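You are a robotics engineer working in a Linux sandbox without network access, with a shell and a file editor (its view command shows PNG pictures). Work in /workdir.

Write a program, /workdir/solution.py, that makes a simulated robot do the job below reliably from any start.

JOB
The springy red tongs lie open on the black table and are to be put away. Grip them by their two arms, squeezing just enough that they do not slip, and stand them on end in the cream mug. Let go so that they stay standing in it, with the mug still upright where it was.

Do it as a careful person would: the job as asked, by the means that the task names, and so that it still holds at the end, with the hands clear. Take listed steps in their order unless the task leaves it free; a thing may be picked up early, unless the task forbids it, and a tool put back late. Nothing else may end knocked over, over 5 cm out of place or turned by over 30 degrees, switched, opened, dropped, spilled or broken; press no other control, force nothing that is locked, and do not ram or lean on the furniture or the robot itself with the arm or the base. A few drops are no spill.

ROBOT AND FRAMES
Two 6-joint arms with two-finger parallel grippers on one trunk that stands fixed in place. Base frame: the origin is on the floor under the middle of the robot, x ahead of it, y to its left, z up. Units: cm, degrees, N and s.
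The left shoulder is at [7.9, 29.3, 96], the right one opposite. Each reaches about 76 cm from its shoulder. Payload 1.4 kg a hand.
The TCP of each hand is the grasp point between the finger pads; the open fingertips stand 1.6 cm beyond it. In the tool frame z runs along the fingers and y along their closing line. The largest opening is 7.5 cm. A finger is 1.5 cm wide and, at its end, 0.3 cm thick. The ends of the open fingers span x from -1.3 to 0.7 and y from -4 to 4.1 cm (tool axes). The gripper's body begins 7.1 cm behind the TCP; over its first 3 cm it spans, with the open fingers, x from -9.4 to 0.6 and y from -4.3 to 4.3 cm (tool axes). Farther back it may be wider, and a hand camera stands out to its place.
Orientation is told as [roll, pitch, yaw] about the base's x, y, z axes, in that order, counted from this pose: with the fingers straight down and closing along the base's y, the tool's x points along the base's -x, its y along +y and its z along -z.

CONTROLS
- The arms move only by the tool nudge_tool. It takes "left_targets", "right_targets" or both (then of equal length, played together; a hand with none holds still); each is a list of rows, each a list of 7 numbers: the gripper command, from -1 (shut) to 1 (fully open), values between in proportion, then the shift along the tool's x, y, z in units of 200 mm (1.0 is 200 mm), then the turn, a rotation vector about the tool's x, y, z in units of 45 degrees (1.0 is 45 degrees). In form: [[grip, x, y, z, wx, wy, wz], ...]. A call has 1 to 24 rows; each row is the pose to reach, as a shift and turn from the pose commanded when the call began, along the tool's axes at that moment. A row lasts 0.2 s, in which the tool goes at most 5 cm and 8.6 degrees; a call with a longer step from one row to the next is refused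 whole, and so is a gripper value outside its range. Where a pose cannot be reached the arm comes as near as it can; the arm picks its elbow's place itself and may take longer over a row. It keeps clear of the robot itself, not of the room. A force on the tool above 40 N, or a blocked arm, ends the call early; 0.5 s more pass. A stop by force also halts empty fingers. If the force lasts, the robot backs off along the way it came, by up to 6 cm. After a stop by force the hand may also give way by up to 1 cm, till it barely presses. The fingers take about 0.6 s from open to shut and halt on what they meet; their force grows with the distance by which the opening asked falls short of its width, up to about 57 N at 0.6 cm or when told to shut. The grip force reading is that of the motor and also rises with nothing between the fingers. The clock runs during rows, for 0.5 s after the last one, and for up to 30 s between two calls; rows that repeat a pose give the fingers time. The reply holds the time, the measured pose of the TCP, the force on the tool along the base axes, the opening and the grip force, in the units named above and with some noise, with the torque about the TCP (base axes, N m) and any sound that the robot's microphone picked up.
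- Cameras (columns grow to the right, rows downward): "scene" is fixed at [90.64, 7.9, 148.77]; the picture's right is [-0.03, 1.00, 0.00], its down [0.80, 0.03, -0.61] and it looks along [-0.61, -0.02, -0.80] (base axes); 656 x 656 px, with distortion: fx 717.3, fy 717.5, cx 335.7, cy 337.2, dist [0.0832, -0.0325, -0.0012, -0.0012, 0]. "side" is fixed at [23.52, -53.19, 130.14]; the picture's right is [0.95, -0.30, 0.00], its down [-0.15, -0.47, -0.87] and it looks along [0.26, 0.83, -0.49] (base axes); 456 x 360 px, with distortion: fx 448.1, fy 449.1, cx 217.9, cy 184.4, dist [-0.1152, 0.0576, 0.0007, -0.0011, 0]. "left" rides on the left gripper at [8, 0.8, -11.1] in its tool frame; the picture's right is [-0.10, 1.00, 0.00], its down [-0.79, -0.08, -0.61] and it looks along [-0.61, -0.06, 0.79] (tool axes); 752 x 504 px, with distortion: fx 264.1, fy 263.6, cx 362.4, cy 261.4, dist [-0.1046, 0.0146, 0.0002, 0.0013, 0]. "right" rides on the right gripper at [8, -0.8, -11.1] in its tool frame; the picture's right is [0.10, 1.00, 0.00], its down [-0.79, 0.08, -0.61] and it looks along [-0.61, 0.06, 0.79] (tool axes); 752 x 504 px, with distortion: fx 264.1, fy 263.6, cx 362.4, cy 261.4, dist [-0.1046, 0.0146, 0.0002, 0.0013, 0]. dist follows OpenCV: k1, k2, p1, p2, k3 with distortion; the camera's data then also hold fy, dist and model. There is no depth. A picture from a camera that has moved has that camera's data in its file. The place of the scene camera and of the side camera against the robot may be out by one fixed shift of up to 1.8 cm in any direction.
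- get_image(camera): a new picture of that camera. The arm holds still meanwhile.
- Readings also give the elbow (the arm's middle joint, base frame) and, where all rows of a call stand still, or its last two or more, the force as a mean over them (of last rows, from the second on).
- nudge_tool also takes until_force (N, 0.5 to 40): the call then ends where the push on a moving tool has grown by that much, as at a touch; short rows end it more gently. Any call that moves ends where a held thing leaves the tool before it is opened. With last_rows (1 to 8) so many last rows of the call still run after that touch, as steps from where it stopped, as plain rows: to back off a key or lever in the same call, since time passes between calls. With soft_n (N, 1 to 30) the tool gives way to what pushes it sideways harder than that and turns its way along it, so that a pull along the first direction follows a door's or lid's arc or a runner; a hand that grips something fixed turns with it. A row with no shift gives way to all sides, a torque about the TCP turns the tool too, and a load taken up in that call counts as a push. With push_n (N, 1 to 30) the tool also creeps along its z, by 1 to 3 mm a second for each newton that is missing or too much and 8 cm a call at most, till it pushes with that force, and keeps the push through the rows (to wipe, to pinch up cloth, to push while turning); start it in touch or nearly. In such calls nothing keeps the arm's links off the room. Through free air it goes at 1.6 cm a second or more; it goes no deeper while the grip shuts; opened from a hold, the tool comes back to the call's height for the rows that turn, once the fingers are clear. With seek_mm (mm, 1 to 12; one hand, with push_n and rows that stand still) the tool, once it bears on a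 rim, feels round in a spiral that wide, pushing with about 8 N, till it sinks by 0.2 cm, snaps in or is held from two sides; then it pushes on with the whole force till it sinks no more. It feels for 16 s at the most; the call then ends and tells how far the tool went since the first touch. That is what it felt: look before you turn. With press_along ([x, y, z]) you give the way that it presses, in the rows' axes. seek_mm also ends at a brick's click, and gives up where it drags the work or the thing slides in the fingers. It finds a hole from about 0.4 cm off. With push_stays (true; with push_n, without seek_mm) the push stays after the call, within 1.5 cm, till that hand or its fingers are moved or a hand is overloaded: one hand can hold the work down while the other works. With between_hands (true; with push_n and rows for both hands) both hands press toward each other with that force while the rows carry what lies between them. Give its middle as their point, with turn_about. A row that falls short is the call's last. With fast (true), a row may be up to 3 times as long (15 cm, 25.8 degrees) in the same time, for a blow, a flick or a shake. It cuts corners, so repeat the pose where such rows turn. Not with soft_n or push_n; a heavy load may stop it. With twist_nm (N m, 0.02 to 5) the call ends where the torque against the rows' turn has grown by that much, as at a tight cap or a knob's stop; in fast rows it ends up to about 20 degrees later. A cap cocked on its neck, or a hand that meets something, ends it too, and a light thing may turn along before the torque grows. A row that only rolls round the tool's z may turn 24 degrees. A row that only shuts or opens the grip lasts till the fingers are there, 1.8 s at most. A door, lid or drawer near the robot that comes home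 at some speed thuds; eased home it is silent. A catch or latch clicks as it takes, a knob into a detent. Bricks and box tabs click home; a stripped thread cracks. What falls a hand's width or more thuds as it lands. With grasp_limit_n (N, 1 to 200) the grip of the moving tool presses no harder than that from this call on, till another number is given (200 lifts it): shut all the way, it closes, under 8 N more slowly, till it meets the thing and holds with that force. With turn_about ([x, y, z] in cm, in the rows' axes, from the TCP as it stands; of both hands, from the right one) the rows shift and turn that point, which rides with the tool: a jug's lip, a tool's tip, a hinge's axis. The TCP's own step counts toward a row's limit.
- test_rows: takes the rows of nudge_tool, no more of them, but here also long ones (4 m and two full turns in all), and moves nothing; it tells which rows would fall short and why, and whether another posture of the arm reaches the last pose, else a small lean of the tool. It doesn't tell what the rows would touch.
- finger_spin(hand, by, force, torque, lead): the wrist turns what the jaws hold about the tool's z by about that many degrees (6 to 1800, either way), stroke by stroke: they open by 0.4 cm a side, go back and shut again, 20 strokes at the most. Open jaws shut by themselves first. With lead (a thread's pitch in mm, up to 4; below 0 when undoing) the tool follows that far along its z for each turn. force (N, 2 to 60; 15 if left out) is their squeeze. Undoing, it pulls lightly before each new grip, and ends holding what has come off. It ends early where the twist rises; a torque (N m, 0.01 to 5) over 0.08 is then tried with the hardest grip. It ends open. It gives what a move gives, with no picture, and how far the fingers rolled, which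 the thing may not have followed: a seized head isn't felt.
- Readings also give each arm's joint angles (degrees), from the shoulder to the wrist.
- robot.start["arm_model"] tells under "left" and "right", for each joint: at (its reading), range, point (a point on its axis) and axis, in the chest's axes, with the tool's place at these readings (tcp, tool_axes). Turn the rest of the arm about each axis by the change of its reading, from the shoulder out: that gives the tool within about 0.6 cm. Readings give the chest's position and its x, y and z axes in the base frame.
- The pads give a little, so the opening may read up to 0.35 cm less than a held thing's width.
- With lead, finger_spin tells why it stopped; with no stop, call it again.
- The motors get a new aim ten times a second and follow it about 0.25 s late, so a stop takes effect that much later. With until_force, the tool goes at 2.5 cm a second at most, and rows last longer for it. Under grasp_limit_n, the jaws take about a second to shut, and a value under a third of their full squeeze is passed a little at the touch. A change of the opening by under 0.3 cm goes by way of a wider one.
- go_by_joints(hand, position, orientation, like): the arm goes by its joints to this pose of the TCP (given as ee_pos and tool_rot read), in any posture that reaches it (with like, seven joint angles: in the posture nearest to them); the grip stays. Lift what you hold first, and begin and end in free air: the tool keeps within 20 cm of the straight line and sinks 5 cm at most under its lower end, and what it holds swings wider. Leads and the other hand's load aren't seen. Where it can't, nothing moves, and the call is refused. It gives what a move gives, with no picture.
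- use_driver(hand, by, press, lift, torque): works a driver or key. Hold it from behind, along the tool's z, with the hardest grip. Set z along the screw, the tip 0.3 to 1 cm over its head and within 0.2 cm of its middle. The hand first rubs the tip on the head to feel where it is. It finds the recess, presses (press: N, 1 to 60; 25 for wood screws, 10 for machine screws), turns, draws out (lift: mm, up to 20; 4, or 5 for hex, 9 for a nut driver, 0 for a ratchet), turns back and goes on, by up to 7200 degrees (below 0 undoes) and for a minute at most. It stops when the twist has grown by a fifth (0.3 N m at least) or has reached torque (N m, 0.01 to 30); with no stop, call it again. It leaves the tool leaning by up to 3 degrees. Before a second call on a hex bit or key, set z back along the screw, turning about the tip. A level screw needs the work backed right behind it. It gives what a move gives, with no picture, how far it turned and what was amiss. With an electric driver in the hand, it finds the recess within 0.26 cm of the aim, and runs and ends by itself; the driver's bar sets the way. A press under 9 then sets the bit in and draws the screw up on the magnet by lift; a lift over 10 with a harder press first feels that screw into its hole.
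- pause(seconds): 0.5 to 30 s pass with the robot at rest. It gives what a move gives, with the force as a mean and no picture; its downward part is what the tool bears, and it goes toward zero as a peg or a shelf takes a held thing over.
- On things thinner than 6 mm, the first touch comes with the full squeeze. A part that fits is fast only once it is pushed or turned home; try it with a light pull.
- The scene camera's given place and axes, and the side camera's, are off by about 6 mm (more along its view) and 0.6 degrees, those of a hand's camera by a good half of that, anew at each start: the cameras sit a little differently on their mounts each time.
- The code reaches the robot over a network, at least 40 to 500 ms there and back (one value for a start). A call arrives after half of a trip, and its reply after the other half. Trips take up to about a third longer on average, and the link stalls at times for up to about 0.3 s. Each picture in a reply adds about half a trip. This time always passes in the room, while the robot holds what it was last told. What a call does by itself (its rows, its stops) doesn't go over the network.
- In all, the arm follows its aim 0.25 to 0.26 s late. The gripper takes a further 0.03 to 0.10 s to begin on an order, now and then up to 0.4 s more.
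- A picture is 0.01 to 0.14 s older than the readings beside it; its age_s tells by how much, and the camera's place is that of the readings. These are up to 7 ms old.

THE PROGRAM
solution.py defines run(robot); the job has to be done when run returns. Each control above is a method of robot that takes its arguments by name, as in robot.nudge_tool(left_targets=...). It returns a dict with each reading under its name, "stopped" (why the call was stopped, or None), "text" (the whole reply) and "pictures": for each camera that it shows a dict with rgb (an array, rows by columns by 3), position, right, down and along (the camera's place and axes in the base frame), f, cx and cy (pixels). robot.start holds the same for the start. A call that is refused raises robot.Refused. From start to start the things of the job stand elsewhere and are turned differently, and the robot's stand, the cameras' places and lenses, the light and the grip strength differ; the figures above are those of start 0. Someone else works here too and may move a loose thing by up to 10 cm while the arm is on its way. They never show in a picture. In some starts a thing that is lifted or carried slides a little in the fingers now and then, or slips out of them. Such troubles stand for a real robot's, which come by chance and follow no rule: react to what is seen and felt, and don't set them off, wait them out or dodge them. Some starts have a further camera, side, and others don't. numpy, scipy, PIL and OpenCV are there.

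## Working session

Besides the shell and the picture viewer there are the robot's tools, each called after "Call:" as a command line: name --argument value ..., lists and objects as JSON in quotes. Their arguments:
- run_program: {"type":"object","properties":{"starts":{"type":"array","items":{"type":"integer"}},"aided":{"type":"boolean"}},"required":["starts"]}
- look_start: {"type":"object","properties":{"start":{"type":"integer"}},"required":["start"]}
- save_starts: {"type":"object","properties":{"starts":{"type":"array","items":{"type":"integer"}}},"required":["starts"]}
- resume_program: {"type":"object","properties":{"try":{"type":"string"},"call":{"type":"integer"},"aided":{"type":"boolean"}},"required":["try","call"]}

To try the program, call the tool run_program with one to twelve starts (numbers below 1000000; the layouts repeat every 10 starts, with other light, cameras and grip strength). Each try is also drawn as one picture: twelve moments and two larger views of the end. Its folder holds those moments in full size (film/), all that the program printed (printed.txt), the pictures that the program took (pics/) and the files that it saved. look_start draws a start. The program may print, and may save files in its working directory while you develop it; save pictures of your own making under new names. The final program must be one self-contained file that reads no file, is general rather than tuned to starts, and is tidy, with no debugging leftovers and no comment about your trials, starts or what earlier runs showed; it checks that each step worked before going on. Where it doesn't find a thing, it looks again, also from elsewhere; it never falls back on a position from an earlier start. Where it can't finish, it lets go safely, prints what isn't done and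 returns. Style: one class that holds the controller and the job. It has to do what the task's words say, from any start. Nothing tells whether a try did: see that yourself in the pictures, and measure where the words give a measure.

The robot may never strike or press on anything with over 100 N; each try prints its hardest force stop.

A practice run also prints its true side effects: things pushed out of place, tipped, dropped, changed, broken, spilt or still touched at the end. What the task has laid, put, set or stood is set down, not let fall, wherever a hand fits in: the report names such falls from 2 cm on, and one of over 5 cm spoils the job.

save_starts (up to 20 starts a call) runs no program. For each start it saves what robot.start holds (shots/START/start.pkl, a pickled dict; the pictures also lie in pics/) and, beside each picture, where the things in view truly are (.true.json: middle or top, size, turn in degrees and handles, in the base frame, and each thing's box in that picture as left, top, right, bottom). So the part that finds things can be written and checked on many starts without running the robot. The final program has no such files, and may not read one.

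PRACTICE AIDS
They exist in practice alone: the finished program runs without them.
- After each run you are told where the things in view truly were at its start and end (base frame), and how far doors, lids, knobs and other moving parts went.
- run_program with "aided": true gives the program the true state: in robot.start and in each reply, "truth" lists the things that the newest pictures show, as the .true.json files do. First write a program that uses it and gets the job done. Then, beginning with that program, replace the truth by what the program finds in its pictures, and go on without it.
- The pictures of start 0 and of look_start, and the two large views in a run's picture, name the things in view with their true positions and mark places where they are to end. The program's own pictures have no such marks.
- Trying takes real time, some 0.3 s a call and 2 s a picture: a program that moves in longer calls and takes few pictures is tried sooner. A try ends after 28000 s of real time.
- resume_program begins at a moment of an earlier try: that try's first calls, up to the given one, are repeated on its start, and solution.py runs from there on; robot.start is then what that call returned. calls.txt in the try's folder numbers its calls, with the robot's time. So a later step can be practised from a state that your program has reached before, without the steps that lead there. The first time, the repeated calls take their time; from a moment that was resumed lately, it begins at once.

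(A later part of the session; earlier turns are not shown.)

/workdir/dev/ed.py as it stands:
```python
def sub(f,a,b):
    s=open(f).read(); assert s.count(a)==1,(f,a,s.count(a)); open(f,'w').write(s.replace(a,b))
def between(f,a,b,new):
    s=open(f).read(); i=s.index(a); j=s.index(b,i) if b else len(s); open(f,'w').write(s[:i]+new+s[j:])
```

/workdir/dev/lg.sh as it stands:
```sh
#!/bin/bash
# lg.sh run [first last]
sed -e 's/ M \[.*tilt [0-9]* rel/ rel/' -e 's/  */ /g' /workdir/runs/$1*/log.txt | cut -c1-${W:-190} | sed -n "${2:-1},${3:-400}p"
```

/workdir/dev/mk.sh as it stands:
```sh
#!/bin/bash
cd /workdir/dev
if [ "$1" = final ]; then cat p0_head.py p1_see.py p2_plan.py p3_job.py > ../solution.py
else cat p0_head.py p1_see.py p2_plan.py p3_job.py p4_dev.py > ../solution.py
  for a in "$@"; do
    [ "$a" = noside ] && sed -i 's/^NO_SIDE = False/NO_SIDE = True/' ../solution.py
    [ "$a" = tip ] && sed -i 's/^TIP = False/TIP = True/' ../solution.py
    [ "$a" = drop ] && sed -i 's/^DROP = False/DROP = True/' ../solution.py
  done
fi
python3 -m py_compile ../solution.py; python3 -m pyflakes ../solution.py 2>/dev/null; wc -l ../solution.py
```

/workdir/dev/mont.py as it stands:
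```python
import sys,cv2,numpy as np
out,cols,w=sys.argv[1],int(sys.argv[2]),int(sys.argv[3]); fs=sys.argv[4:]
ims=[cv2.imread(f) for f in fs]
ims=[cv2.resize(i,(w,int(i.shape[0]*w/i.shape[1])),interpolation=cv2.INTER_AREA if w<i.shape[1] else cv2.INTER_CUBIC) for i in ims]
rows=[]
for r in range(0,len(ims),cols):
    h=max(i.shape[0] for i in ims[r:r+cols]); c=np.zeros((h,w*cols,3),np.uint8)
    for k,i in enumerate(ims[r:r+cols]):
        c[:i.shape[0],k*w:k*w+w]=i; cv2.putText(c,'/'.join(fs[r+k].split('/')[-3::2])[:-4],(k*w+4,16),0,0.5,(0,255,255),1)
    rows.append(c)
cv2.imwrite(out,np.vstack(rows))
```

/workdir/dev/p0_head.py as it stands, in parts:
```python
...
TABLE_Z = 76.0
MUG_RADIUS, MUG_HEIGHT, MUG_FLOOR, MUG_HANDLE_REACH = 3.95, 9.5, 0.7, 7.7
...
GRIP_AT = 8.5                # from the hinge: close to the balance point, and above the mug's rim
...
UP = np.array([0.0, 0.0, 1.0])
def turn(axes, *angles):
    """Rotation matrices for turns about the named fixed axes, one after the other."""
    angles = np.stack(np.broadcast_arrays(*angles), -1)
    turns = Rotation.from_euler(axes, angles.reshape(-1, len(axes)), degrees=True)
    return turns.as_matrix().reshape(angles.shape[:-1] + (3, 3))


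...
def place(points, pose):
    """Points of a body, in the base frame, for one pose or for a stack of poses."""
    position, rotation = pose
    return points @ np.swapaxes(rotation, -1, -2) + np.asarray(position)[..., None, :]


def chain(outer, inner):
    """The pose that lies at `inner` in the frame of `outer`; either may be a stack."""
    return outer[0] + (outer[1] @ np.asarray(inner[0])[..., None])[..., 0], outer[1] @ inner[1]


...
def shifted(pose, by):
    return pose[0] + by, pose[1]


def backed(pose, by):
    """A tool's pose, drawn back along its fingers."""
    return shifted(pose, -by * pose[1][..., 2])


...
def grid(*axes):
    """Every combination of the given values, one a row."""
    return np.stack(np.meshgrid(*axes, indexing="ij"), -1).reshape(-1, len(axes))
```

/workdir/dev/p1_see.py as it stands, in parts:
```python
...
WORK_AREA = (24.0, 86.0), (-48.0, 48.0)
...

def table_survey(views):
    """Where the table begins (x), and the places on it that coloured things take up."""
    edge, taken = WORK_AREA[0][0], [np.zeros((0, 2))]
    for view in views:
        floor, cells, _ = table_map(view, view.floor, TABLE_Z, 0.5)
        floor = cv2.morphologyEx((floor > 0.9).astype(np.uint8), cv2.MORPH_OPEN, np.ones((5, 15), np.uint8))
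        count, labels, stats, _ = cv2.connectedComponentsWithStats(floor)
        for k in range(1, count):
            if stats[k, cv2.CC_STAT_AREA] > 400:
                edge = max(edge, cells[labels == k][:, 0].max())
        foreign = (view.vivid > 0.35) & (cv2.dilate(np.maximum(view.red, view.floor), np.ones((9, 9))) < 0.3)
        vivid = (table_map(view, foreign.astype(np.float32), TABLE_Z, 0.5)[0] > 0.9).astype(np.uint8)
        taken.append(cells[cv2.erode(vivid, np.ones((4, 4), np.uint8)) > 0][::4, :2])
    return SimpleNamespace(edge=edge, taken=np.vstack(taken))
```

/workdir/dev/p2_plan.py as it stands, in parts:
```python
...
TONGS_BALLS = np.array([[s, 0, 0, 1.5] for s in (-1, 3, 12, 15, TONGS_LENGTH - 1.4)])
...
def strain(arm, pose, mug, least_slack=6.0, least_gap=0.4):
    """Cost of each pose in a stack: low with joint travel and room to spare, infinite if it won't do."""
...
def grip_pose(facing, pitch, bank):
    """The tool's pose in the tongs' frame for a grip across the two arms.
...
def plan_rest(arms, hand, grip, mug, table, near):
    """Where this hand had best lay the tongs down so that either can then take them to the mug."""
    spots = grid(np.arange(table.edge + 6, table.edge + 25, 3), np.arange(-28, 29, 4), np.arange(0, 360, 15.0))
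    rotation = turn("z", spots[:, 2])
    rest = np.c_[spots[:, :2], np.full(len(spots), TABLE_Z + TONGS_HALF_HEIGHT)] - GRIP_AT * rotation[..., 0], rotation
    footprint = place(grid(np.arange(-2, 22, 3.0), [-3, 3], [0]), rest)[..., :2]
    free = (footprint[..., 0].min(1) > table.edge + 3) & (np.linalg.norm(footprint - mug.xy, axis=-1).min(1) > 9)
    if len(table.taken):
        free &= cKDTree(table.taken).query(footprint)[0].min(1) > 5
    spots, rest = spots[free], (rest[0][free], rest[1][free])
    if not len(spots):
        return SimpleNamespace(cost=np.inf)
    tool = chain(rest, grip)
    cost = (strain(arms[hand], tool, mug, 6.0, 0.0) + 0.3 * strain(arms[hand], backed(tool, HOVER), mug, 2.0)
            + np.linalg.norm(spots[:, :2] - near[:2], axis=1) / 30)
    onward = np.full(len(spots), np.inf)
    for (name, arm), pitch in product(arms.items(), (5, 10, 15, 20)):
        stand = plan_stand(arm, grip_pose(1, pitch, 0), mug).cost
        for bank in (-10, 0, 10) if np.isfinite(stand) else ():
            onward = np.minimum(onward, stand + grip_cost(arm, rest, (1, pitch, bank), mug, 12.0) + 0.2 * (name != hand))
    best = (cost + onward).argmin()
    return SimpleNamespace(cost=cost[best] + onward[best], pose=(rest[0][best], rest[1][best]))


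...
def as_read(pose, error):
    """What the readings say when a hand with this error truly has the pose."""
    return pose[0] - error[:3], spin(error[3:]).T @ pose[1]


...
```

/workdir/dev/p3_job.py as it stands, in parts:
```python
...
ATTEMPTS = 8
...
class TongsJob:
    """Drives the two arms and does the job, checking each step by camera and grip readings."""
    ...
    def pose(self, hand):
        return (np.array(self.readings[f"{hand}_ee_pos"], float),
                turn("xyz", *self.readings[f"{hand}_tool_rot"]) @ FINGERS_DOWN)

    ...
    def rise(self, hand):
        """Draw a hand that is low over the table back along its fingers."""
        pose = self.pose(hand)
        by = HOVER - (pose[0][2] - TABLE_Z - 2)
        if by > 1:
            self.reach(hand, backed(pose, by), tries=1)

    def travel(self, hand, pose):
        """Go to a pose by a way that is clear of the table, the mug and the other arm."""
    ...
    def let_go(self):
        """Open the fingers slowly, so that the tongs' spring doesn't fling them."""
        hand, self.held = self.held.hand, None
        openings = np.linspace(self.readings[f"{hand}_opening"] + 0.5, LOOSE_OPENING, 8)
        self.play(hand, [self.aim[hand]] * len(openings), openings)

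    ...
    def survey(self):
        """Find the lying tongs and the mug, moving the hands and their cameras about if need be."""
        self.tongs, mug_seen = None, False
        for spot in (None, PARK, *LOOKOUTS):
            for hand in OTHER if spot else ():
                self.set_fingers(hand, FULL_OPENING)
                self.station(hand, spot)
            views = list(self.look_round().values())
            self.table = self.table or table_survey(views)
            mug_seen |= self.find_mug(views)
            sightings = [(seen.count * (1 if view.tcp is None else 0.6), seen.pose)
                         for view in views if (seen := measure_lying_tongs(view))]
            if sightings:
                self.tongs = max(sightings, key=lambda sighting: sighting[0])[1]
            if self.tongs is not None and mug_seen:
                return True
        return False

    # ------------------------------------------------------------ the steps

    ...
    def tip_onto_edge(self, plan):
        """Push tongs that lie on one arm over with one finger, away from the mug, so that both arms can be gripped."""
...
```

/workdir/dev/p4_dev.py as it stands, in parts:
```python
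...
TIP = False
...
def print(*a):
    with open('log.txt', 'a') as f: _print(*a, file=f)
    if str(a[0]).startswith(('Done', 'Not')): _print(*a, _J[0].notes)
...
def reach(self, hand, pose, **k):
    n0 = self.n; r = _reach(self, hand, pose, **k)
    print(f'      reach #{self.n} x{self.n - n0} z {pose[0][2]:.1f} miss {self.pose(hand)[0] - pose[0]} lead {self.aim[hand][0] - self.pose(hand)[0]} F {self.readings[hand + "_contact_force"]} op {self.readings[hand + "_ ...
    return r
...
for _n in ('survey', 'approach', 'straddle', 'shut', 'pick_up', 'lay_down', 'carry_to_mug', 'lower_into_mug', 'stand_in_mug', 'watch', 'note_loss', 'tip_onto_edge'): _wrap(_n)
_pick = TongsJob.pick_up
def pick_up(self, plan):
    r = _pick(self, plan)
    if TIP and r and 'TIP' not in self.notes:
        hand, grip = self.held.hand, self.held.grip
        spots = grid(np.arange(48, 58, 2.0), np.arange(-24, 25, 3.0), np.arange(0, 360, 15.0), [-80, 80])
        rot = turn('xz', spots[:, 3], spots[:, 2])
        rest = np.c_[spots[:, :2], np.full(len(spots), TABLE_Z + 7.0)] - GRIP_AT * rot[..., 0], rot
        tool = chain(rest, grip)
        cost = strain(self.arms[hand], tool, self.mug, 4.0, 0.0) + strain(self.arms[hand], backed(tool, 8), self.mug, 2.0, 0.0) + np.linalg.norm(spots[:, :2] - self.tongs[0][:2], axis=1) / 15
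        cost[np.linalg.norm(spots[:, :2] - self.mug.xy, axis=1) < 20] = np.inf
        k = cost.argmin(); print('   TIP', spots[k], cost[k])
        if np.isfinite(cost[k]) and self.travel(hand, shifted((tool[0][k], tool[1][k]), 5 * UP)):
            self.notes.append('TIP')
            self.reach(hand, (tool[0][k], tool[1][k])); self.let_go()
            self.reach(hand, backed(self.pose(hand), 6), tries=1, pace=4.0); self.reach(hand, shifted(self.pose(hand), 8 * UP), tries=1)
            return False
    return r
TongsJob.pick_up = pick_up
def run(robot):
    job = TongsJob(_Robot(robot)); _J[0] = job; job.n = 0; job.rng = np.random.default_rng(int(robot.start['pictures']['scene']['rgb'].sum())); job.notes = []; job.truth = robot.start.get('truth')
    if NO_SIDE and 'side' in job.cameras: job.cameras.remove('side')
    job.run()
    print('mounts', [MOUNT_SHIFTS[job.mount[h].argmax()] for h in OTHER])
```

```bash
cd /workdir/dev && cat ed.py && python3 - <<'EOF'
from ed import *
sub('p2_plan.py',"""    free = (footprint[..., 0].min(1) > table.edge + 3) & (np.linalg.norm(footprint - mug.xy, axis=-1).min(1) > 9)
""","""    inwards = footprint[..., 0] - table.edge
    free = ((inwards > 3) & (inwards < 27) & (np.linalg.norm(footprint - mug.xy, axis=-1) > 9)).all(1)
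""")
sub('p1_see.py','''def table_survey(views):
    """Where the table begins (x), and the places on it that coloured things take up."""
    edge, taken = WORK_AREA[0][0], [np.zeros((0, 2))]
''','''def table_survey(views, known):
    """Where the table begins (x; `known` if no floor shows), and the places that coloured things take up."""
    edges, taken = [], [np.zeros((0, 2))]
''')
sub('p1_see.py','''        for k in range(1, count):
            if stats[k, cv2.CC_STAT_AREA] > 400:
                edge = max(edge, cells[labels == k][:, 0].max())
''','''        edges += [cells[labels == k][:, 0].max() for k in range(1, count) if stats[k, cv2.CC_STAT_AREA] > 400]
''')
sub('p1_see.py','SimpleNamespace(edge=edge, taken','SimpleNamespace(edge=max(edges, default=known), taken')
sub('p3_job.py','''            self.table = self.table or table_survey(views)
''','')
sub('p3_job.py','''            if self.tongs is not None and mug_seen:
                return True
''','''            if self.tongs is not None and mug_seen:
                nearest = min(self.mug.xy[0] - MUG_RADIUS, place(TONGS_BALLS[:, :3], self.tongs)[:, 0].min())
                self.table = self.table or table_survey(views, nearest - 3)
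                return True
''')
between('p4_dev.py','_pick = TongsJob.pick_up','TongsJob.pick_up = pick_up','''_pick = TongsJob.pick_up
def pick_up(self, plan):
    r = _pick(self, plan)
    if TIP and r and self.notes.count('TIP') < 9 and 'tip_onto_edge' not in self.notes:
        hand, grip = self.held.hand, self.held.grip
        spots = grid(self.table.edge + np.arange(12, 19, 2.0), np.arange(-21, 22, 3.0), np.arange(0, 360, 15.0), [-100, -90, 90, 100])
        rot = turn('xz', spots[:, 3], spots[:, 2])
        rest = np.c_[spots[:, :2], np.full(len(spots), TABLE_Z + 8.0)] - GRIP_AT * rot[..., 0], rot
        tool = chain(rest, grip)
        cost = strain(self.arms[hand], tool, self.mug, 4.0, 0.0) + strain(self.arms[hand], backed(tool, 8), self.mug, 2.0, 0.0) + 3 * self.rng.random(len(spots))
        cost[np.linalg.norm(spots[:, :2] - self.mug.xy, axis=1) < 20] = np.inf
        k = cost.argmin(); print('   TIP', spots[k], cost[k])
        if np.isfinite(cost[k]) and self.travel(hand, shifted((tool[0][k], tool[1][k]), 5 * UP)):
            self.notes.append('TIP')
            self.reach(hand, (tool[0][k], tool[1][k])); self.let_go()
            self.reach(hand, backed(self.pose(hand), 6), tries=1, pace=4.0); self.reach(hand, shifted(self.pose(hand), 8 * UP), tries=1)
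            return False
    return r
''')
sub('p4_dev.py',"def run(robot):\n","if TIP: ATTEMPTS = 20\ndef run(robot):\n")
EOF
./mk.sh tip; sed -n '/^_pick/,/^def run/p' p4_dev.py | tail -5
```

```text
def sub(f,a,b):
    s=open(f).read(); assert s.count(a)==1,(f,a,s.count(a)); open(f,'w').write(s.replace(a,b))
def between(f,a,b,new):
    s=open(f).read(); i=s.index(a); j=s.index(b,i) if b else len(s); open(f,'w').write(s[:i]+new+s[j:])
1333 ../solution.py
            return False
    return r
TongsJob.pick_up = pick_up
if TIP: ATTEMPTS = 20
def run(robot):
```

Call:
run_program --starts '[70,72,73,75]' --aided true

```text
start 70: the program ran to its end; ended at 218 s after 162 calls; force stops 0; side effects: none; picture: runs/016_start70/film.png
truly, at the start (base frame, cm): tongs middle [45.7, 6.9, 77.5], turned 53.0 degrees; used mug top [65.8, 4.1, 76.7], turned -97.0 degrees; mug middle [65.6, 2.3, 80.7], turned -97.0 degrees
truly, at the end (base frame, cm): tongs middle [65.5, 4.7, 86.9], turned 102.0 degrees; used mug top [66.0, 3.7, 76.7], turned -89.0 degrees
truly, parts that move: syrup pump slides from 0 (shut) to 13 (open) mm: -0 at the start, -0 to -0 on the way, -0 at the end; scale tare button slides from 0 (shut) to 2 (open) mm: -0 at the start, -0 to -0 on the way, -0 at the end; scale power button slides from 0 (shut) to 2 (open) mm: -0 at the start, -0 to -0 on the way, -0 at the end
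Done: the tongs stand in the mug. ['straddle', 'pick_up', '9:1.4/6.6N', 'TIP', '11:1.31/7.1N', 'TIP', 'approach', 'tip_onto_edge', '11:1.3/9.8N', 'watch', 'watch']

start 72: the program ran to its end; ended at 505 s after 364 calls; force stops 0; side effects: none; picture: runs/016_start72/film.png
truly, at the start (base frame, cm): tongs middle [57.3, -2.6, 77.5], turned -78.0 degrees; used mug top [60.6, -20.8, 76.7], turned -77.0 degrees; mug middle [61.0, -22.6, 80.7], turned -77.0 degrees
truly, at the end (base frame, cm): tongs middle [60.8, -21.9, 86.9], turned 131.0 degrees; used mug top [60.6, -20.8, 76.7], turned -77.0 degrees; mug middle [61.0, -22.6, 80.7], turned -77.0 degrees
truly, parts that move: scale tare button slides from 0 (shut) to 2 (open) mm: -0 at the start, -0 to -0 on the way, -0 at the end; scale power button slides from 0 (shut) to 2 (open) mm: -0 at the start, -0 to -0 on the way, -0 at the end; syrup pump slides from 0 (shut) to 13 (open) mm: -0 at the start, -0 to -0 on the way, -0 at the end
Done: the tongs stand in the mug. ['straddle', 'pick_up', '12:1.34/9.9N', 'TIP', '10:1.3/9.9N', 'TIP', '12:1.32/13.4N', 'TIP', '11:1.3/6.5N', 'TIP', '11:1.32/9.9N', 'TIP', 'approach', '10:1.27/11.3N', 'TIP', '9:1.37/6.4N', 'TIP', 'tip_onto_edge', '10:1.36/7.0N', 'lay_down', '10:1.28/11.3N', 'watch']

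start 73: the program ran to its end; ended at 101 s after 72 calls; force stops 0; side effects: tongs on the floor; tongs was dropped, not set down; picture: runs/016_start73/film.png
truly, at the start (base frame, cm): tongs middle [50.5, 13.2, 77.5], turned 48.0 degrees; used mug top [63.1, -7.3, 76.7], turned 160.0 degrees; mug middle [61.4, -6.7, 80.7], turned 160.0 degrees
truly, at the end (base frame, cm): tongs middle [29.6, 16.9, 3.1], turned 20.0 degrees; used mug top [63.1, -7.3, 76.7], turned 160.0 degrees
Not done: the lying tongs and the upright mug were not both found. ['11:1.31/12.0N', 'TIP', 'approach', 'survey']

start 75: the program ran to its end; ended at 377 s after 342 calls; force stops 0; side effects: none; picture: runs/016_start75/film.png
truly, at the start (base frame, cm): tongs middle [60.1, 12.8, 77.5], turned -121.0 degrees; used mug top [44.4, -13.8, 76.7], turned -151.0 degrees; mug middle [42.8, -14.7, 80.7], turned -151.0 degrees; stalk end middle [70.2, 24.8, 76.1], turned 60.0 degrees; small screw lid middle [71.0, -19.0, 76.7], turned -90.0 degrees
truly, at the end (base frame, cm): tongs middle [57.8, 5.9, 79.0], turned -96.0 degrees; used mug top [44.4, -13.8, 76.7], turned -151.0 degrees; mug middle [42.8, -14.7, 80.7], turned -151.0 degrees
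truly, parts that move: scale tare button slides from 0 (shut) to 2 (open) mm: -0 at the start, -0 to -0 on the way, -0 at the end; scale power button slides from 0 (shut) to 2 (open) mm: -0 at the start, -0 to -0 on the way, -0 at the end; syrup pump slides from 0 (shut) to 13 (open) mm: -0 at the start, -0 to -0 on the way, -0 at the end
Not done: the tongs lie on one arm, where they can't be gripped by both. ['straddle', 'pick_up', '13:1.49/9.6N', 'TIP', 'short', 'tip_onto_edge', 'short', 'tip_onto_edge', 'short', 'short', 'tip_onto_edge', 'short', 'tip_onto_edge', 'short', 'tip_onto_edge', 'short', 'short', 'tip_onto_edge', 'short', 'short', 'tip_onto_edge', 'short', 'tip_onto_edge', 'short', 'tip_onto_edge', 'short', 'short', 'tip_onto_edge', 'short', 'tip_onto_edge', 'short', 'short', 'tip_onto_edge', 'short', 'short', 'tip_onto_edge', 'short', 'short', 'tip_onto_edge', 'short', 'tip_onto_edge', 'short', 'short', 'tip_onto_edge', 'short', 'tip_onto_edge', 'short', 'short', 'tip_onto_edge']
```

```bash
cd /workdir/dev && W=210 ./lg.sh 016_start75 | grep -v "^ shut" | sed -n '18,62p'; echo ======; W=210 ./lg.sh 016_start73 | grep -v "^ shut" | sed -n '10,40p'
```

```text
straddle #31 t32 -> True op [5.44, 7.49] gf [0.1, 0.1]
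shut #39 t45 -> None op [1.49, 7.49] gf [9.6, 0.0]
 reach #40 x1 z 87.9 miss [-0.45 0.52 -2.43] lead [ 0.26 -0.26 1.52] F [6.8, -2.3, -2.6] op 1.31
pick_up #40 t48 -> True op [1.31, 7.49] gf [11.2, 0.0]
 TIP [ 55.5 6. 270. 90. ] 4.315912562432361
 reach #43 x2 z 84.0 miss [-0.04 -0. -0.06] lead [ 0.09 -0.35 0.58] F [-1.4, 1.5, -1.0] op 1.3
 reach #45 x1 z 84.1 miss [ 0.04 -0.2 -0.49] lead [-0.02 -0.05 0.82] F [2.1, -2.3, -3.1] op 5.45
 reach #46 x1 z 91.6 miss [0.1 0.05 0.37] lead [-0.12 -0.1 0.45] F [2.2, -2.2, -3.2] op 5.45
survey #50 t63 -> True op [5.45, 7.49] gf [0.0, 0.1]
 plan ('left', [1, 20, 10], True, 2.4)
 lying #57: h [58.65 7.45 77.5 ] yaw -97.1 one 1 sh 0.87 100 err [-0. 0.01 0.09 -2.61 -1.9 0.12] | T h[58.0, 8.1, 77.6] yaw -96.0 tilt 90 z[76.0, 82.0] rel [13.58 21.9 ]
approach #57 t75 -> ok op [6.27, 7.49] gf [0.0, 0.1]
 reach #59 x2 z 79.7 miss [ 0.1 -0.06 0.05] lead [-0.18 -0.04 -0.59] F [4.0, -0.4, 1.0] op 6.27
 reach #62 x3 z 79.7 miss [-1.22 0.05 0.05] lead [ 3.45 -0.16 -0.8 ] F [-2.2, 1.1, 1.8] op 6.27
 SHORT #63 3 [0. 0. 0.] [0. 0. 0.] [17.2 82.4 16.9 70. 74.1 99.8] None
 reach #63 x1 z 80.9 miss [-3.21 0.3 -1.15] lead [0. 0. 0.] F [-2.1, 0.8, 2.0] op 6.27
 reach #64 x1 z 88.5 miss [-0.44 -0.06 -1.73] lead [0.44 0.06 1.73] F [-0.7, 0.9, -1.4] op 6.27
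tip_onto_edge #64 t85 -> None op [6.27, 7.49] gf [0.0, 0.0]
survey #68 t85 -> True op [6.27, 7.49] gf [0.0, 0.0]
 plan ('left', [1, 20, 10], True, 2.6)
 lying #73: h [58.64 7.47 77.5 ] yaw -97.3 one 1 sh 0.88 99 err [-0. -0.01 0.08 -2.34 -1.94 0.05] | T h[58.0, 8.1, 77.6] yaw -96.0 tilt 90 z[76.0, 82.0] rel [13.58 21.9 ]
approach #73 t92 -> ok op [6.27, 7.49] gf [0.1, 0.0]
 reach #75 x2 z 79.7 miss [ 0.07 -0.1 -0.11] lead [ 0.04 -0.16 0.21] F [-7.1, 2.0, 0.1] op 6.27
 reach #78 x3 z 79.7 miss [-1.09 0.04 0.01] lead [ 3.29 -0.14 0.07] F [-2.2, 0.3, 1.5] op 6.27
 SHORT #79 3 [0. 0. 0.] [0. 0. 0.] [17.1 82.6 16.6 69.9 73.9 99.8] None
 reach #79 x1 z 80.9 miss [-3.07 0.32 -1.15] lead [0. 0. 0.] F [-2.4, 0.4, 1.9] op 6.27
 reach #80 x1 z 88.5 miss [-0.45 0.05 -1.78] lead [ 0.45 -0.05 1.78] F [-2.9, -0.9, 0.1] op 6.27
tip_onto_edge #80 t102 -> None op [6.27, 7.49] gf [0.0, 0.1]
survey #84 t102 -> True op [6.27, 7.49] gf [0.0, 0.1]
 plan ('left', [1, 20, 10], True, 2.6)
 lying #89: h [58.7 7.49 77.5 ] yaw -97.4 one 1 sh 0.88 99 err [-0. -0.01 0.08 -2.16 -2.3 0.06] | T h[58.0, 8.1, 77.6] yaw -96.0 tilt 90 z[76.0, 82.0] rel [13.58 21.9 ]
approach #89 t108 -> ok op [6.27, 7.49] gf [0.1, 0.0]
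 reach #92 x3 z 79.7 miss [ 0.07 -0.03 0.05] lead [ 0. -0.11 -0.04] F [-1.0, 1.6, -0.3] op 6.27
 SHORT #95 2 [ 4.4 -0.45 -0.01] [-0.51 -0.06 0.74] [17.1 82.4 17.1 70.2 73.5 99.4] None
 reach #95 x3 z 79.7 miss [-1.4 0.1 -0. ] lead [ 4.4 -0.45 -0.01] F [-2.2, 0.9, 1.8] op 6.27
 SHORT #96 4 [0. 0. 0.] [0. 0. 0.] [17. 82.5 17. 70.2 73.5 99.4] None
 reach #96 x1 z 80.9 miss [-3.31 0.42 -1.16] lead [0. 0. 0.] F [-2.6, 1.5, 1.6] op 6.27
 reach #97 x1 z 88.5 miss [-0.46 -0.23 -1.71] lead [0.46 0.23 1.71] F [-0.7, -1.4, -1.2] op 6.27
tip_onto_edge #97 t119 -> None op [6.27, 7.49] gf [0.1, 0.0]
survey #101 t119 -> True op [6.27, 7.49] gf [0.1, 0.0]
 plan ('left', [1, 20, 10], True, 2.6)
 lying #106: h [58.65 7.48 77.5 ] yaw -97.4 one 1 sh 0.88 99 err [-0. -0.01 0.04 -2.41 -2.08 0.06] | T h[58.0, 8.1, 77.6] yaw -96.0 tilt 90 z[76.0, 82.0] rel [13.58 21.9 ]
approach #106 t125 -> ok op [6.27, 7.49] gf [0.0, 0.0]
 reach #108 x2 z 79.7 miss [ 0.08 0.01 -0.16] lead [-0.05 -0.11 0.16] F [11.0, -2.1, 0.3] op 6.27
 reach #111 x3 z 79.7 miss [-1.16 0.02 0.15] lead [ 3.41 -0.15 -0.28] F [-2.6, 0.8, 1.5] op 6.27
======
shut #23 t32 -> None op [1.31, 7.49] gf [12.0, 0.1]
 reach #24 x1 z 88.4 miss [-0.36 0.4 -1.8 ] lead [ 0.32 -0.37 1.48] F [0.8, 0.2, -3.1] op 1.31
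pick_up #24 t34 -> True op [1.31, 7.49] gf [11.4, 0.0]
 TIP [ 61.5 18. 105. -90. ] 4.339433011386191
 reach #29 x3 z 84.0 miss [ 0.03 0.03 -0.27] lead [ 0.23 -0.05 0.98] F [1.8, -2.1, -3.0] op 1.32
 reach #31 x1 z 83.7 miss [ 0.13 0.06 -0.18] lead [ 0.11 -0.11 1.16] F [4.5, -2.6, -7.2] op 5.43
 reach #32 x1 z 91.5 miss [ 0.2 -0.16 0.38] lead [-0.09 0.05 0.78] F [5.5, -4.6, -5.9] op 5.43
survey #36 t51 -> True op [5.43, 7.49] gf [0.1, 0.1]
 plan ('left', [1, 15, 0], True, 2.0)
 lying #42: none | T h[27.1, 17.1, 3.4] yaw 20.0 tilt 171 z[0.0, 6.2] rel [-36.04 24.43]
approach #42 t60 -> None op [7.02, 7.49] gf [0.1, 0.0]
survey #70 t94 -> False op [7.5, 7.49] gf [0.1, 0.0]
Not done: the lying tongs and the upright mug were not both found.
mounts [array([ 0.4, 0. , -1. ]), array([-0.2, -0.2, 0. ])]
```

```bash
cd /workdir/dev && grep -v "^      shut" ../runs/016_start70/log.txt | sed 's/  */ /g' | cut -c1-230 | sed -n '28,100p'
```

```text
 lying #53: h [ 53.6 -25.46 77.5 ] yaw 21.0 one 0 sh 0.96 134 err [ 0. -0.01 -0.19 1.29 -0.55 0.27] | T h[53.7, -26.0, 77.5] yaw 24.0 tilt 0 z[76.0, 79.0] M [65.83 4.14] tilt 0 rel [-12.13 -30.14]
approach #53 t66 -> ok op [5.35, 6.98] gf [0.0, 0.0]
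 reach #56 x3 z 81.2 miss [ 0.2 0.01 -0.06] lead [-0.12 -0.11 -0.08] F [0.4, 0.0, 1.5] op 6.98
 lying #57: h [ 53.53 -25.87 77.5 ] yaw 20.3 one 0 sh 0.93 129 err [0. 0.01 0.07 0.86 0.27 0.06] | T h[53.7, -26.0, 77.5] yaw 24.0 tilt 0 z[76.0, 79.0] M [65.83 4.14] tilt 0 rel [-12.13 -30.14]
 reach #59 x2 z 77.9 miss [ 0.05 0.07 -0.03] lead [-0.21 -0.33 -0.64] F [2.4, 1.7, 1.0] op 6.98
 lying #60: h [ 53.55 -26.1 77.5 ] yaw 20.0 one 0 sh 0.88 114 err [-0. 0. -0.12 -1.18 0.9 0.03] | T h[53.7, -26.0, 77.5] yaw 24.0 tilt 0 z[76.0, 79.0] M [65.83 4.14] tilt 0 rel [-12.13 -30.14]
straddle #60 t74 -> True op [5.35, 6.98] gf [0.1, 0.1]
shut #65 t84 -> None op [5.35, 1.31] gf [0.1, 7.1]
 reach #66 x1 z 88.6 miss [-0.72 -0.03 -1.89] lead [ 0.56 -0.22 1.41] F [-1.9, 0.4, -3.6] op 1.3
pick_up #66 t86 -> True op [5.35, 1.3] gf [0.0, 6.6]
 TIP [ 51.5 21. 300. 90. ] 2.667203608609068
 reach #70 x2 z 84.0 miss [0.01 0.01 0.06] lead [-0.01 0.16 1.35] F [-2.3, -3.4, 2.1] op 1.3
 reach #72 x1 z 84.2 miss [-0.13 -0.06 -1.15] lead [0. 0.21 2.28] F [2.9, 7.0, -8.2] op 5.42
 reach #73 x1 z 91.0 miss [0.08 0.13 0.28] lead [-0.08 0.08 2. ] F [3.9, 6.7, -7.6] op 5.42
survey #77 t103 -> True op [5.35, 5.42] gf [0.0, 0.7]
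 plan ('left', [1, 15, 0], True, 1.4)
 lying #84: none | T h[59.9, -0.2, 77.6] yaw -70.0 tilt 90 z[76.0, 82.0] M [65.97 3.75] tilt 0 rel [-6.07 -3.95]
approach #84 t117 -> None op [6.96, 5.42] gf [0.0, 0.1]
survey #88 t117 -> True op [6.96, 5.42] gf [0.0, 0.1]
 plan ('right', [-1, 0, 20], False, 9.8)
 lying #94: h [60.43 -0.24 77.5 ] yaw -73.9 one 1 sh 0.84 113 err [-0. -0.01 -0.34 -1.86 -1.72 0.35] | T h[59.9, -0.2, 77.6] yaw -70.0 tilt 90 z[76.0, 82.0] M [65.97 3.75] tilt 0 rel [-6.07 -3.95]
approach #94 t129 -> ok op [6.96, 5.42] gf [0.1, 0.0]
 reach #97 x3 z 80.1 miss [-0.23 -0.21 -0.83] lead [0.26 0.04 0.77] F [-7.6, -2.3, -1.3] op 5.42
 reach #99 x2 z 80.1 miss [-0.02 -0.09 0.05] lead [0.03 0.15 0.7 ] F [8.0, 2.8, 0.2] op 5.39
 reach #100 x1 z 81.3 miss [-0.01 -0.13 -0.08] lead [0.04 0.28 0.78] F [9.0, 2.7, -1.1] op 5.39
 reach #101 x1 z 81.6 miss [-0.06 0.01 0.08] lead [0.09 0.26 0.7 ] F [7.4, 2.1, -0.9] op 5.39
 reach #102 x1 z 88.6 miss [0.14 0.13 0.03] lead [-0.05 0.13 0.67] F [2.1, -0.2, -1.3] op 5.39
tip_onto_edge #102 t141 -> None op [6.96, 5.39] gf [0.1, 0.0]
survey #106 t141 -> True op [6.96, 5.39] gf [0.1, 0.0]
 plan ('right', [1, 0, 20], True, 4.7)
 lying #112: h [56.92 -1.28 77.5 ] yaw -80.9 one 0 sh 0.98 148 err [ 0. 0. -0.05 -1.19 -1.1 0.32] | T h[56.8, -1.3, 77.5] yaw -77.0 tilt 180 z[76.0, 79.0] M [65.97 3.75] tilt 0 rel [-9.17 -5.05]
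approach #112 t150 -> ok op [6.96, 5.39] gf [0.0, 0.2]
 reach #115 x3 z 81.9 miss [0.19 0.09 0.31] lead [0.36 0.04 0.74] F [11.4, 8.0, -1.6] op 5.39
 lying #116: h [57. -1.43 77.5 ] yaw -81.6 one 0 sh 0.97 148 err [-0. 0. -0.2 -1.32 -1.03 0.06] | T h[56.8, -1.3, 77.5] yaw -77.0 tilt 180 z[76.0, 79.0] M [65.97 3.75] tilt 0 rel [-9.17 -5.05]
 reach #118 x2 z 79.0 miss [0.16 0.09 0.03] lead [ 0.14 -0.21 -0.55] F [-7.4, -4.5, 0.8] op 5.39
 lying #119: h [56.81 -1.42 77.5 ] yaw -81.6 one 0 sh 0.95 141 err [ 0. -0. -0.02 -1.13 -1.66 -0. ] | T h[56.8, -1.3, 77.5] yaw -77.0 tilt 180 z[76.0, 79.0] M [65.97 3.75] tilt 0 rel [-9.17 -5.05]
straddle #119 t158 -> True op [6.96, 5.39] gf [0.0, 0.0]
shut #125 t169 -> None op [6.96, 1.3] gf [0.0, 9.8]
 reach #126 x1 z 88.5 miss [ 0.14 -0.29 -1.7 ] lead [0.15 0.17 1.31] F [7.9, 5.0, -1.4] op 1.3
pick_up #126 t171 -> True op [6.96, 1.3] gf [0.1, 9.7]
watch #133 t183 -> None op [7.46, 1.3] gf [0.0, 9.9]
carry_to_mug #133 t183 -> ok op [7.46, 1.3] gf [0.0, 9.9]
 over #136: sh [0.21 0.69 0.64] two 0 ht 14.17 aside 1.36 tilt 8.0 ERR [-0.08 0.08 -0.05] | T h[67.6, 3.3, 102.8] yaw -88.0 tilt 97 z[89.9, 110.9] M [65.97 3.75] tilt 0 rel [ 1.63 -0.45]
watch #137 t187 -> None op [7.46, 1.3] gf [0.0, 9.7]
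 over #138: sh [0.21 0.68 0.64 0.3 ] two 1 ht 14.22 aside 1.52 tilt 8.3 ERR [-0.05 0.01 -0.07] | T h[67.6, 3.3, 102.8] yaw -88.0 tilt 97 z[89.8, 110.8] M [65.97 3.75] tilt 0 rel [ 1.63 -0.45]
 reach #141 x3 z 99.8 miss [ 0.01 -0.06 -0.28] lead [0.33 0.12 1.4 ] F [-1.7, -0.4, -0.8] op 1.3
 over #144: sh [0.78 0.31 0.59] two 1 ht 12.33 aside 0.25 tilt 4.2 ERR [0.09 0.13 0.01] | T h[67.0, 3.3, 100.8] yaw -89.0 tilt 94 z[88.0, 108.9] M [65.97 3.75] tilt 0 rel [ 1.03 -0.45]
 reach #146 x2 z 90.2 miss [-0.05 0. 0.05] lead [0.35 0.04 0.75] F [-2.3, -1.1, 0.5] op 1.3
 over #149: sh [0.62 0.29 0.39] two 1 ht 3.02 aside 0.38 tilt 3.5 ERR [0.11 0.18 0.1 ] | T h[67.1, 2.9, 91.5] yaw -87.0 tilt 94 z[78.7, 99.6] M [65.97 3.75] tilt 0 rel [ 1.13 -0.85]
 reach #150 x1 z 88.1 miss [ 0.13 -0.39 0.08] lead [0.22 0.42 0.67] F [-5.2, -3.3, 3.7] op 1.3
 over #153: sh [0.63 0.31 0.38] two 1 ht 0.97 aside 0.82 tilt 4.9 ERR [0.03 0.02 0.08] | T h[67.1, 2.8, 89.5] yaw -96.0 tilt 95 z[76.7, 97.6] M [65.97 3.75] tilt 0 rel [ 1.13 -0.95]
lower_into_mug #153 t200 -> ok op [7.46, 1.3] gf [0.2, 9.8]
 reach #156 x1 z 90.2 miss [ 0.07 0.23 -0.82] lead [0.09 0. 0.94] F [3.1, 2.2, -2.8] op 7.48
 over #162: sh [0.47 0.49 0. 0.46] two 1 ht 0.73 aside 0.08 tilt 0.1 ERR [0.13 0. 0.08] | T h[66.0, 3.7, 89.2] yaw 102.0 tilt 90 z[76.7, 97.1] M [65.97 3.75] tilt 0 rel [ 0.03 -0.05]
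stand_in_mug #162 t217 -> True op [7.46, 7.48] gf [0.1, 0.2]
Done: the tongs stand in the mug.
mounts [array([-0.6, 0.1, 0. ]), array([ 0.8, -0.3, -0.2])]
```

```bash
cd /workdir/runs/016_start73/pics && ls | grep png | tr '\n' ' ' && python3 /workdir/dev/mont.py /workdir/m0.png 3 480 $(ls 03[7-9]*.png 04[0-3]*.png | head -6)
```

```text
000_left.png 000_right.png 000_scene.png 000_side.png 001_scene.png 002_right.png 003_left.png 004_side.png 010_scene.png 011_right.png 012_left.png 013_side.png 018_left.png 021_left.png 041_scene.png 042_right.png 043_left.png 044_side.png 048_scene.png 049_right.png 050_left.png 051_side.png 052_scene.png 053_right.png 054_left.png 055_side.png 059_scene.png 060_right.png 061_left.png 062_side.png 066_scene.png 067_right.png 068_left.png 069_side.png 073_scene.png 074_right.png 075_left.png 076_side.png 080_scene.png 081_right.png 082_left.png 083_side.png ls: cannot access '03[7-9]*.png': No such file or directory
```

View /workdir/m0.png

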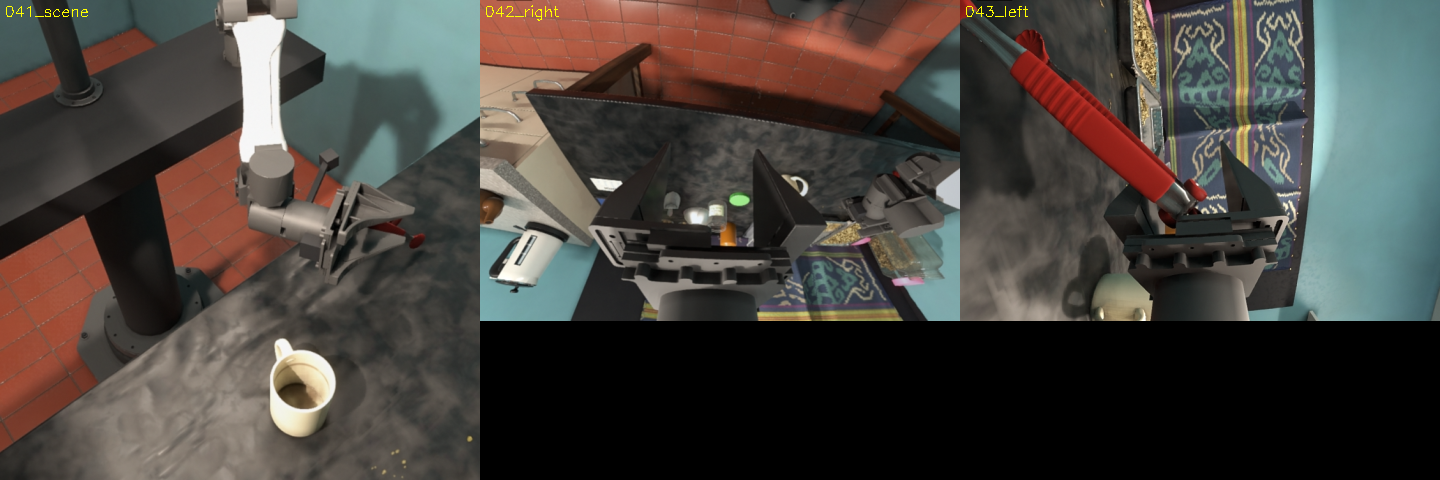

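```bash
cd /workdir/dev && python3 - <<'EOF'
from ed import *
between('p3_job.py','    def tip_onto_edge','    def straddle','''    def tip_onto_edge(self, plan):
        """Push tongs that lie on one arm over to the roomier side, so that both arms can be gripped."""
        hand, seen = plan.hand, plan.seen
        along, across, _ = seen.pose[1].T
        tool = shifted(backed(chain(seen.pose, grip_pose(*plan.grip)), 1.0), 2 * along)
        gap = self.opening[hand] / 2 - 0.8
        ways = [np.outer([0, gap, gap + 2, gap + 4.5], side * across) + np.outer([0, 0, 1.2, 1.5], UP)
                for side in (1, -1)]
        for shift in min(ways, key=lambda way: strain(self.arms[hand], shifted(tool, way), self.mug, 1.0, 0.0).sum()):
            if not self.reach(hand, as_read(shifted(tool, shift), seen.error)):
                break
        self.rise(hand)

''')
EOF
./mk.sh tip; grep -n "" ../runs/016_start75/calls.txt | sed -n '44,56p' | cut -c1-120
```

```text
1335 ../solution.py
44:44 59.8 s nudge_tool
45:45 60.8 s nudge_tool
46:46 62.8 s nudge_tool
47:47 62.9 s get_image
48:48 63.2 s get_image
49:49 63.6 s get_image
50:50 64.0 s get_image
51:51 67.2 s nudge_tool
52:52 72.6 s nudge_tool
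53:53 74.8 s nudge_tool
54:54 74.9 s get_image
55:55 75.2 s get_image
56:56 75.6 s get_image
```

Call:
run_program --starts '[75,76,78]' --aided true

```text
start 75: the program ran to its end; ended at 418 s after 294 calls; force stops 0; side effects: tongs was dropped, not set down; picture: runs/017_start75/film.png
truly, at the start (base frame, cm): tongs middle [60.1, 12.8, 77.5], turned -121.0 degrees; used mug top [44.4, -13.8, 76.7], turned -151.0 degrees; mug middle [42.8, -14.7, 80.7], turned -151.0 degrees; stalk end middle [70.2, 24.8, 76.1], turned 60.0 degrees; small screw lid middle [71.0, -19.0, 76.7], turned -90.0 degrees
truly, at the end (base frame, cm): tongs middle [79.5, 15.5, 80.7], turned 43.0 degrees; used mug top [44.4, -13.8, 76.7], turned -151.0 degrees; mug middle [42.8, -14.7, 80.7], turned -151.0 degrees
truly, parts that move: scale tare button slides from 0 (shut) to 2 (open) mm: -0 at the start, -0 to -0 on the way, -0 at the end; scale power button slides from 0 (shut) to 2 (open) mm: -0 at the start, -0 to -0 on the way, -0 at the end; syrup pump slides from 0 (shut) to 13 (open) mm: -0 at the start, -0 to -0 on the way, -0 at the end
Not done: no hand could be brought over the tongs. ['11:1.33/11.1N', 'TIP', '11:1.29/8.7N', 'TIP', '12:1.4/10.5N', 'TIP', '10:1.36/7.1N', 'TIP', '13:1.49/9.7N', 'TIP', '11:1.37/11.0N', 'stop', 'short', 'note_loss', 'stand_in_mug', 'approach', 'approach', 'approach', 'approach', 'approach', 'approach', 'approach', 'approach', 'approach', 'approach', 'approach', 'approach', 'approach', 'approach']

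start 76: the program ran to its end; ended at 156 s after 130 calls; force stops 0; side effects: none; picture: runs/017_start76/film.png
truly, at the start (base frame, cm): tongs middle [54.1, 16.0, 77.5], turned 144.0 degrees; used mug top [57.5, 0.3, 76.7], turned -51.0 degrees; mug middle [58.6, -1.1, 80.7], turned -51.0 degrees
truly, at the end (base frame, cm): tongs middle [67.0, -7.1, 78.9], turned 172.0 degrees; used mug top [57.7, 0.5, 76.7], turned -46.0 degrees
truly, parts that move: scale tare button slides from 0 (shut) to 2 (open) mm: -0 at the start, -0 to -0 on the way, -0 at the end; syrup pump slides from 0 (shut) to 13 (open) mm: -0 at the start, -0 to -0 on the way, -0 at the end
Not done: no hand could be brought over the tongs. ['12:1.29/8.9N', 'TIP', 'approach', 'approach', 'approach', 'approach', 'approach', 'approach', 'approach', 'approach', 'approach', 'approach', 'approach', 'approach', 'approach', 'approach', 'approach', 'approach', 'approach', 'approach', 'approach']

start 78: the program ran to its end; ended at 133 s after 103 calls; force stops 0; side effects: none; picture: runs/017_start78/film.png
truly, at the start (base frame, cm): tongs middle [45.4, 11.1, 77.5], turned -147.0 degrees; used mug top [47.4, -10.9, 76.7], turned -136.0 degrees; mug middle [46.1, -12.2, 80.7], turned -136.0 degrees
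truly, at the end (base frame, cm): tongs middle [48.1, -10.1, 86.9], turned 54.0 degrees; used mug top [47.4, -10.9, 76.7], turned -136.0 degrees; mug middle [46.1, -12.2, 80.7], turned -136.0 degrees
truly, parts that move: scale tare button slides from 0 (shut) to 2 (open) mm: -0 at the start, -0 to -0 on the way, -0 at the end; scale power button slides from 0 (shut) to 2 (open) mm: -0 at the start, -0 to -0 on the way, -0 at the end; syrup pump slides from 0 (shut) to 13 (open) mm: -0 at the start, -0 to -0 on the way, -0 at the end
Done: the tongs stand in the mug. ['straddle', 'pick_up', '11:1.33/12.9N', 'TIP', '11:1.3/12.3N', 'watch', 'watch']
```

```bash
cd /workdir/dev && grep -n "STOP" ../runs/017_start75/log.txt; grep -B32 -A14 "STOP" ../runs/017_start75/log.txt | sed 's/  */ /g' | cut -c1-220; echo =====;  W=200 ./lg.sh 017_start76 | grep -v "^ shut" | sed -n '11,26p'
```

```text
134:   STOP #194 stopped in row 1 (left hand): the held thing left the tool; the commanded pose is now the measured one [0.01, 7.49]
 shut 12.0 234.9 1.61 7.4 [-1.5, 0.7, 1.1] [58.13 1.11 79.72]
 shut 12.0 236.2 1.61 8.0 [-1.2, 0.9, 1.2] [58.13 1.11 79.72]
 shut 13.0 237.4 1.49 9.6 [-3.2, 2.8, 1.1] [58.05 1.14 79.8 ]
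 shut 13.0 238.6 1.49 9.7 [-3.9, 1.9, 0.9] [58.05 1.14 79.8 ]
shut #156 t239 -> None op [1.49, 7.49] gf [9.7, 0.0]
 reach #157 x1 z 88.1 miss [-0.27 0.35 -2.15] lead [ 0.21 -0.18 1.41] F [6.2, -4.3, -2.3] op 1.3
pick_up #157 t241 -> True op [1.3, 7.49] gf [10.1, 0.0]
 TIP [ 55.5 6. 90. -90. ] 4.493568139860866
 reach #161 x2 z 84.0 miss [-0.02 0.02 0.06] lead [ 0.03 -0.28 0.45] F [-2.0, 2.4, 2.0] op 1.3
 reach #163 x1 z 84.0 miss [ 0.02 -0.17 -0.53] lead [-0. -0.17 1.04] F [3.2, -3.8, -3.8] op 5.38
 reach #164 x1 z 91.5 miss [ 0.12 -0.15 0.58] lead [-0.12 -0.02 0.46] F [3.1, -3.0, -3.0] op 5.38
survey #168 t255 -> True op [5.38, 7.49] gf [0.0, 0.0]
 plan ('left', [-1, -15, -20], False, 8.1)
 lying #174: h [62.83 3.98 77.5 ] yaw 87.1 one 0 sh 0.96 143 err [-0. -0.01 -0.15 -1.36 -0.26 -0.03] | T h[62.4, 4.4, 77.5] yaw 87.0 tilt 0 z[76.0, 79.0] M [ 44.42 -13.8 ] tilt 0 rel [17.98 18.2 ]
approach #174 t266 -> ok op [5.38, 7.49] gf [0.0, 0.1]
 reach #177 x3 z 82.1 miss [ 0.16 -0.01 -0.15] lead [-0.16 -0.11 -0.29] F [5.0, -0.7, 0.2] op 5.38
 lying #178: h [62.5 3.61 77.5 ] yaw 87.0 one 0 sh 0.96 140 err [ 0. 0.01 0.03 -1.56 0.41 0.01] | T h[62.4, 4.4, 77.5] yaw 87.0 tilt 0 z[76.0, 79.0] M [ 44.42 -13.8 ] tilt 0 rel [17.98 18.2 ]
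 reach #180 x2 z 82.0 miss [ 0.02 -0.02 -0.09] lead [ 0.28 -0.27 1.16] F [0.4, 1.8, -2.3] op 5.38
 lying #181: h [62.53 3.57 77.5 ] yaw 87.1 one 0 sh 0.95 139 err [-0. 0. -0.09 -1.94 0.25 -0.01] | T h[62.4, 4.4, 77.5] yaw 87.0 tilt 0 z[76.0, 79.0] M [ 44.42 -13.8 ] tilt 0 rel [17.98 18.2 ]
 reach #184 x3 z 79.2 miss [ 0.23 -0.13 0.21] lead [-0.27 0.01 -0.77] F [7.3, -0.8, 0.0] op 5.38
 lying #185: h [62.45 3.63 77.5 ] yaw 87.0 one 0 sh 0.83 121 err [ 0. -0. 0.02 -1.52 1.16 0.01] | T h[62.4, 4.4, 77.5] yaw 87.0 tilt 0 z[76.0, 79.0] M [ 44.42 -13.8 ] tilt 0 rel [17.98 18.2 ]
straddle #185 t277 -> True op [5.38, 7.49] gf [0.1, 0.0]
 shut 9.0 281.0 1.87 5.4 [-12.1, 3.8, 2.7] [62.27 5.03 79.34]
 shut 9.0 282.2 1.52 6.1 [-2.4, 1.9, 1.7] [62.33 5.01 79.43]
 shut 9.0 283.5 1.52 6.5 [-1.9, 1.0, 1.6] [62.33 5.01 79.43]
 shut 10.0 284.7 1.52 6.7 [-2.2, 1.2, 0.4] [62.33 5.01 79.43]
 shut 11.0 285.9 1.37 11.4 [-4.6, 0.7, 1.2] [62.35 5.01 79.45]
 shut 11.0 287.1 1.37 11.0 [-4.0, 2.0, 0.6] [62.35 5.01 79.45]
shut #191 t287 -> None op [1.37, 7.49] gf [11.0, 0.2]
 reach #192 x1 z 88.2 miss [-0.77 -0.11 -2.23] lead [0.41 0.12 1.4 ] F [5.9, -2.2, -2.6] op 1.33
pick_up #192 t289 -> True op [1.33, 7.49] gf [6.4, 0.0]
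 TIP [ 55.5 6. 270. 90. ] 6.793087703453178
 STOP #194 stopped in row 1 (left hand): the held thing left the tool; the commanded pose is now the measured one [0.01, 7.49]
 SHORT #194 50 [0. 0. 0.] [0. 0. 0.] [ 27.8 35.7 76.2 0.3 109.4 24.2] stopped in row 1 (left hand): the held thing left the tool; the commanded pose is now the measured one
 reach #196 x1 z 103.9 miss [ 0.27 -0. -0.35] lead [-0.22 -0.12 0.51] F [7.7, -4.7, 2.0] op 5.45
note_loss #196 t300 -> None op [5.45, 7.49] gf [0.1, 0.1]
 over #201: none 4 | T h[78.6, 13.2, 81.3] yaw 43.0 tilt 17 z[76.3, 85.1] M [ 44.42 -13.8 ] tilt 0 rel [34.18 27. ]
 over #201: none 4 | T h[78.6, 13.2, 81.3] yaw 43.0 tilt 17 z[76.3, 85.1] M [ 44.42 -13.8 ] tilt 0 rel [34.18 27. ]
 over #201: none 4 | T h[78.6, 13.2, 81.3] yaw 43.0 tilt 17 z[76.3, 85.1] M [ 44.42 -13.8 ] tilt 0 rel [34.18 27. ]
 over #201: none 4 | T h[78.6, 13.2, 81.3] yaw 43.0 tilt 17 z[76.3, 85.1] M [ 44.42 -13.8 ] tilt 0 rel [34.18 27. ]
stand_in_mug #201 t303 -> False op [5.45, 7.49] gf [0.0, 0.0]
survey #222 t338 -> True op [7.49, 7.49] gf [0.1, 0.1]
 plan None
 plan None
approach #222 t338 -> None op [7.49, 7.49] gf [0.1, 0.1]
survey #226 t338 -> True op [7.49, 7.49] gf [0.1, 0.1]
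 plan None
=====
 reach #26 x1 z 88.4 miss [-0.78 -0.05 -1.77] lead [ 0.18 -0.07 1.08] F [3.0, -0.9, -2.3] op 1.29
pick_up #26 t34 -> True op [1.29, 7.5] gf [9.3, 0.0]
 TIP [ 55. -21. 75. -90.] 2.5627670886175715
 reach #29 x1 z 84.0 miss [ 0.09 -0.02 0.05] lead [ 0.13 -0.28 1.34] F [-5.5, 7.3, 4.7] op 1.29
 reach #31 x1 z 84.2 miss [ 0.08 -0. -1.4 ] lead [ 0.05 -0.2 2.6 ] F [4.7, -6.1, -8.4] op 5.43
 reach #32 x1 z 90.8 miss [ 0.09 -0.09 1.53] lead [-0.04 -0.11 1.07] F [1.9, -3.6, -2.6] op 5.45
survey #36 t50 -> True op [5.45, 7.5] gf [0.2, 0.1]
 plan ('right', [1, 0, -10], True, 2.6)
 lying #43: none | T h[69.1, -8.3, 78.1] yaw 172.0 tilt 146 z[75.9, 81.8] rel [11.49 -8.93]
approach #43 t63 -> None op [5.45, 6.2] gf [0.1, 0.1]
survey #60 t81 -> True op [7.47, 7.51] gf [0.0, 0.0]
 plan None
 plan None
approach #60 t81 -> None op [7.47, 7.51] gf [0.0, 0.0]
survey #64 t81 -> True op [7.47, 7.51] gf [0.0, 0.0]
 plan None
```

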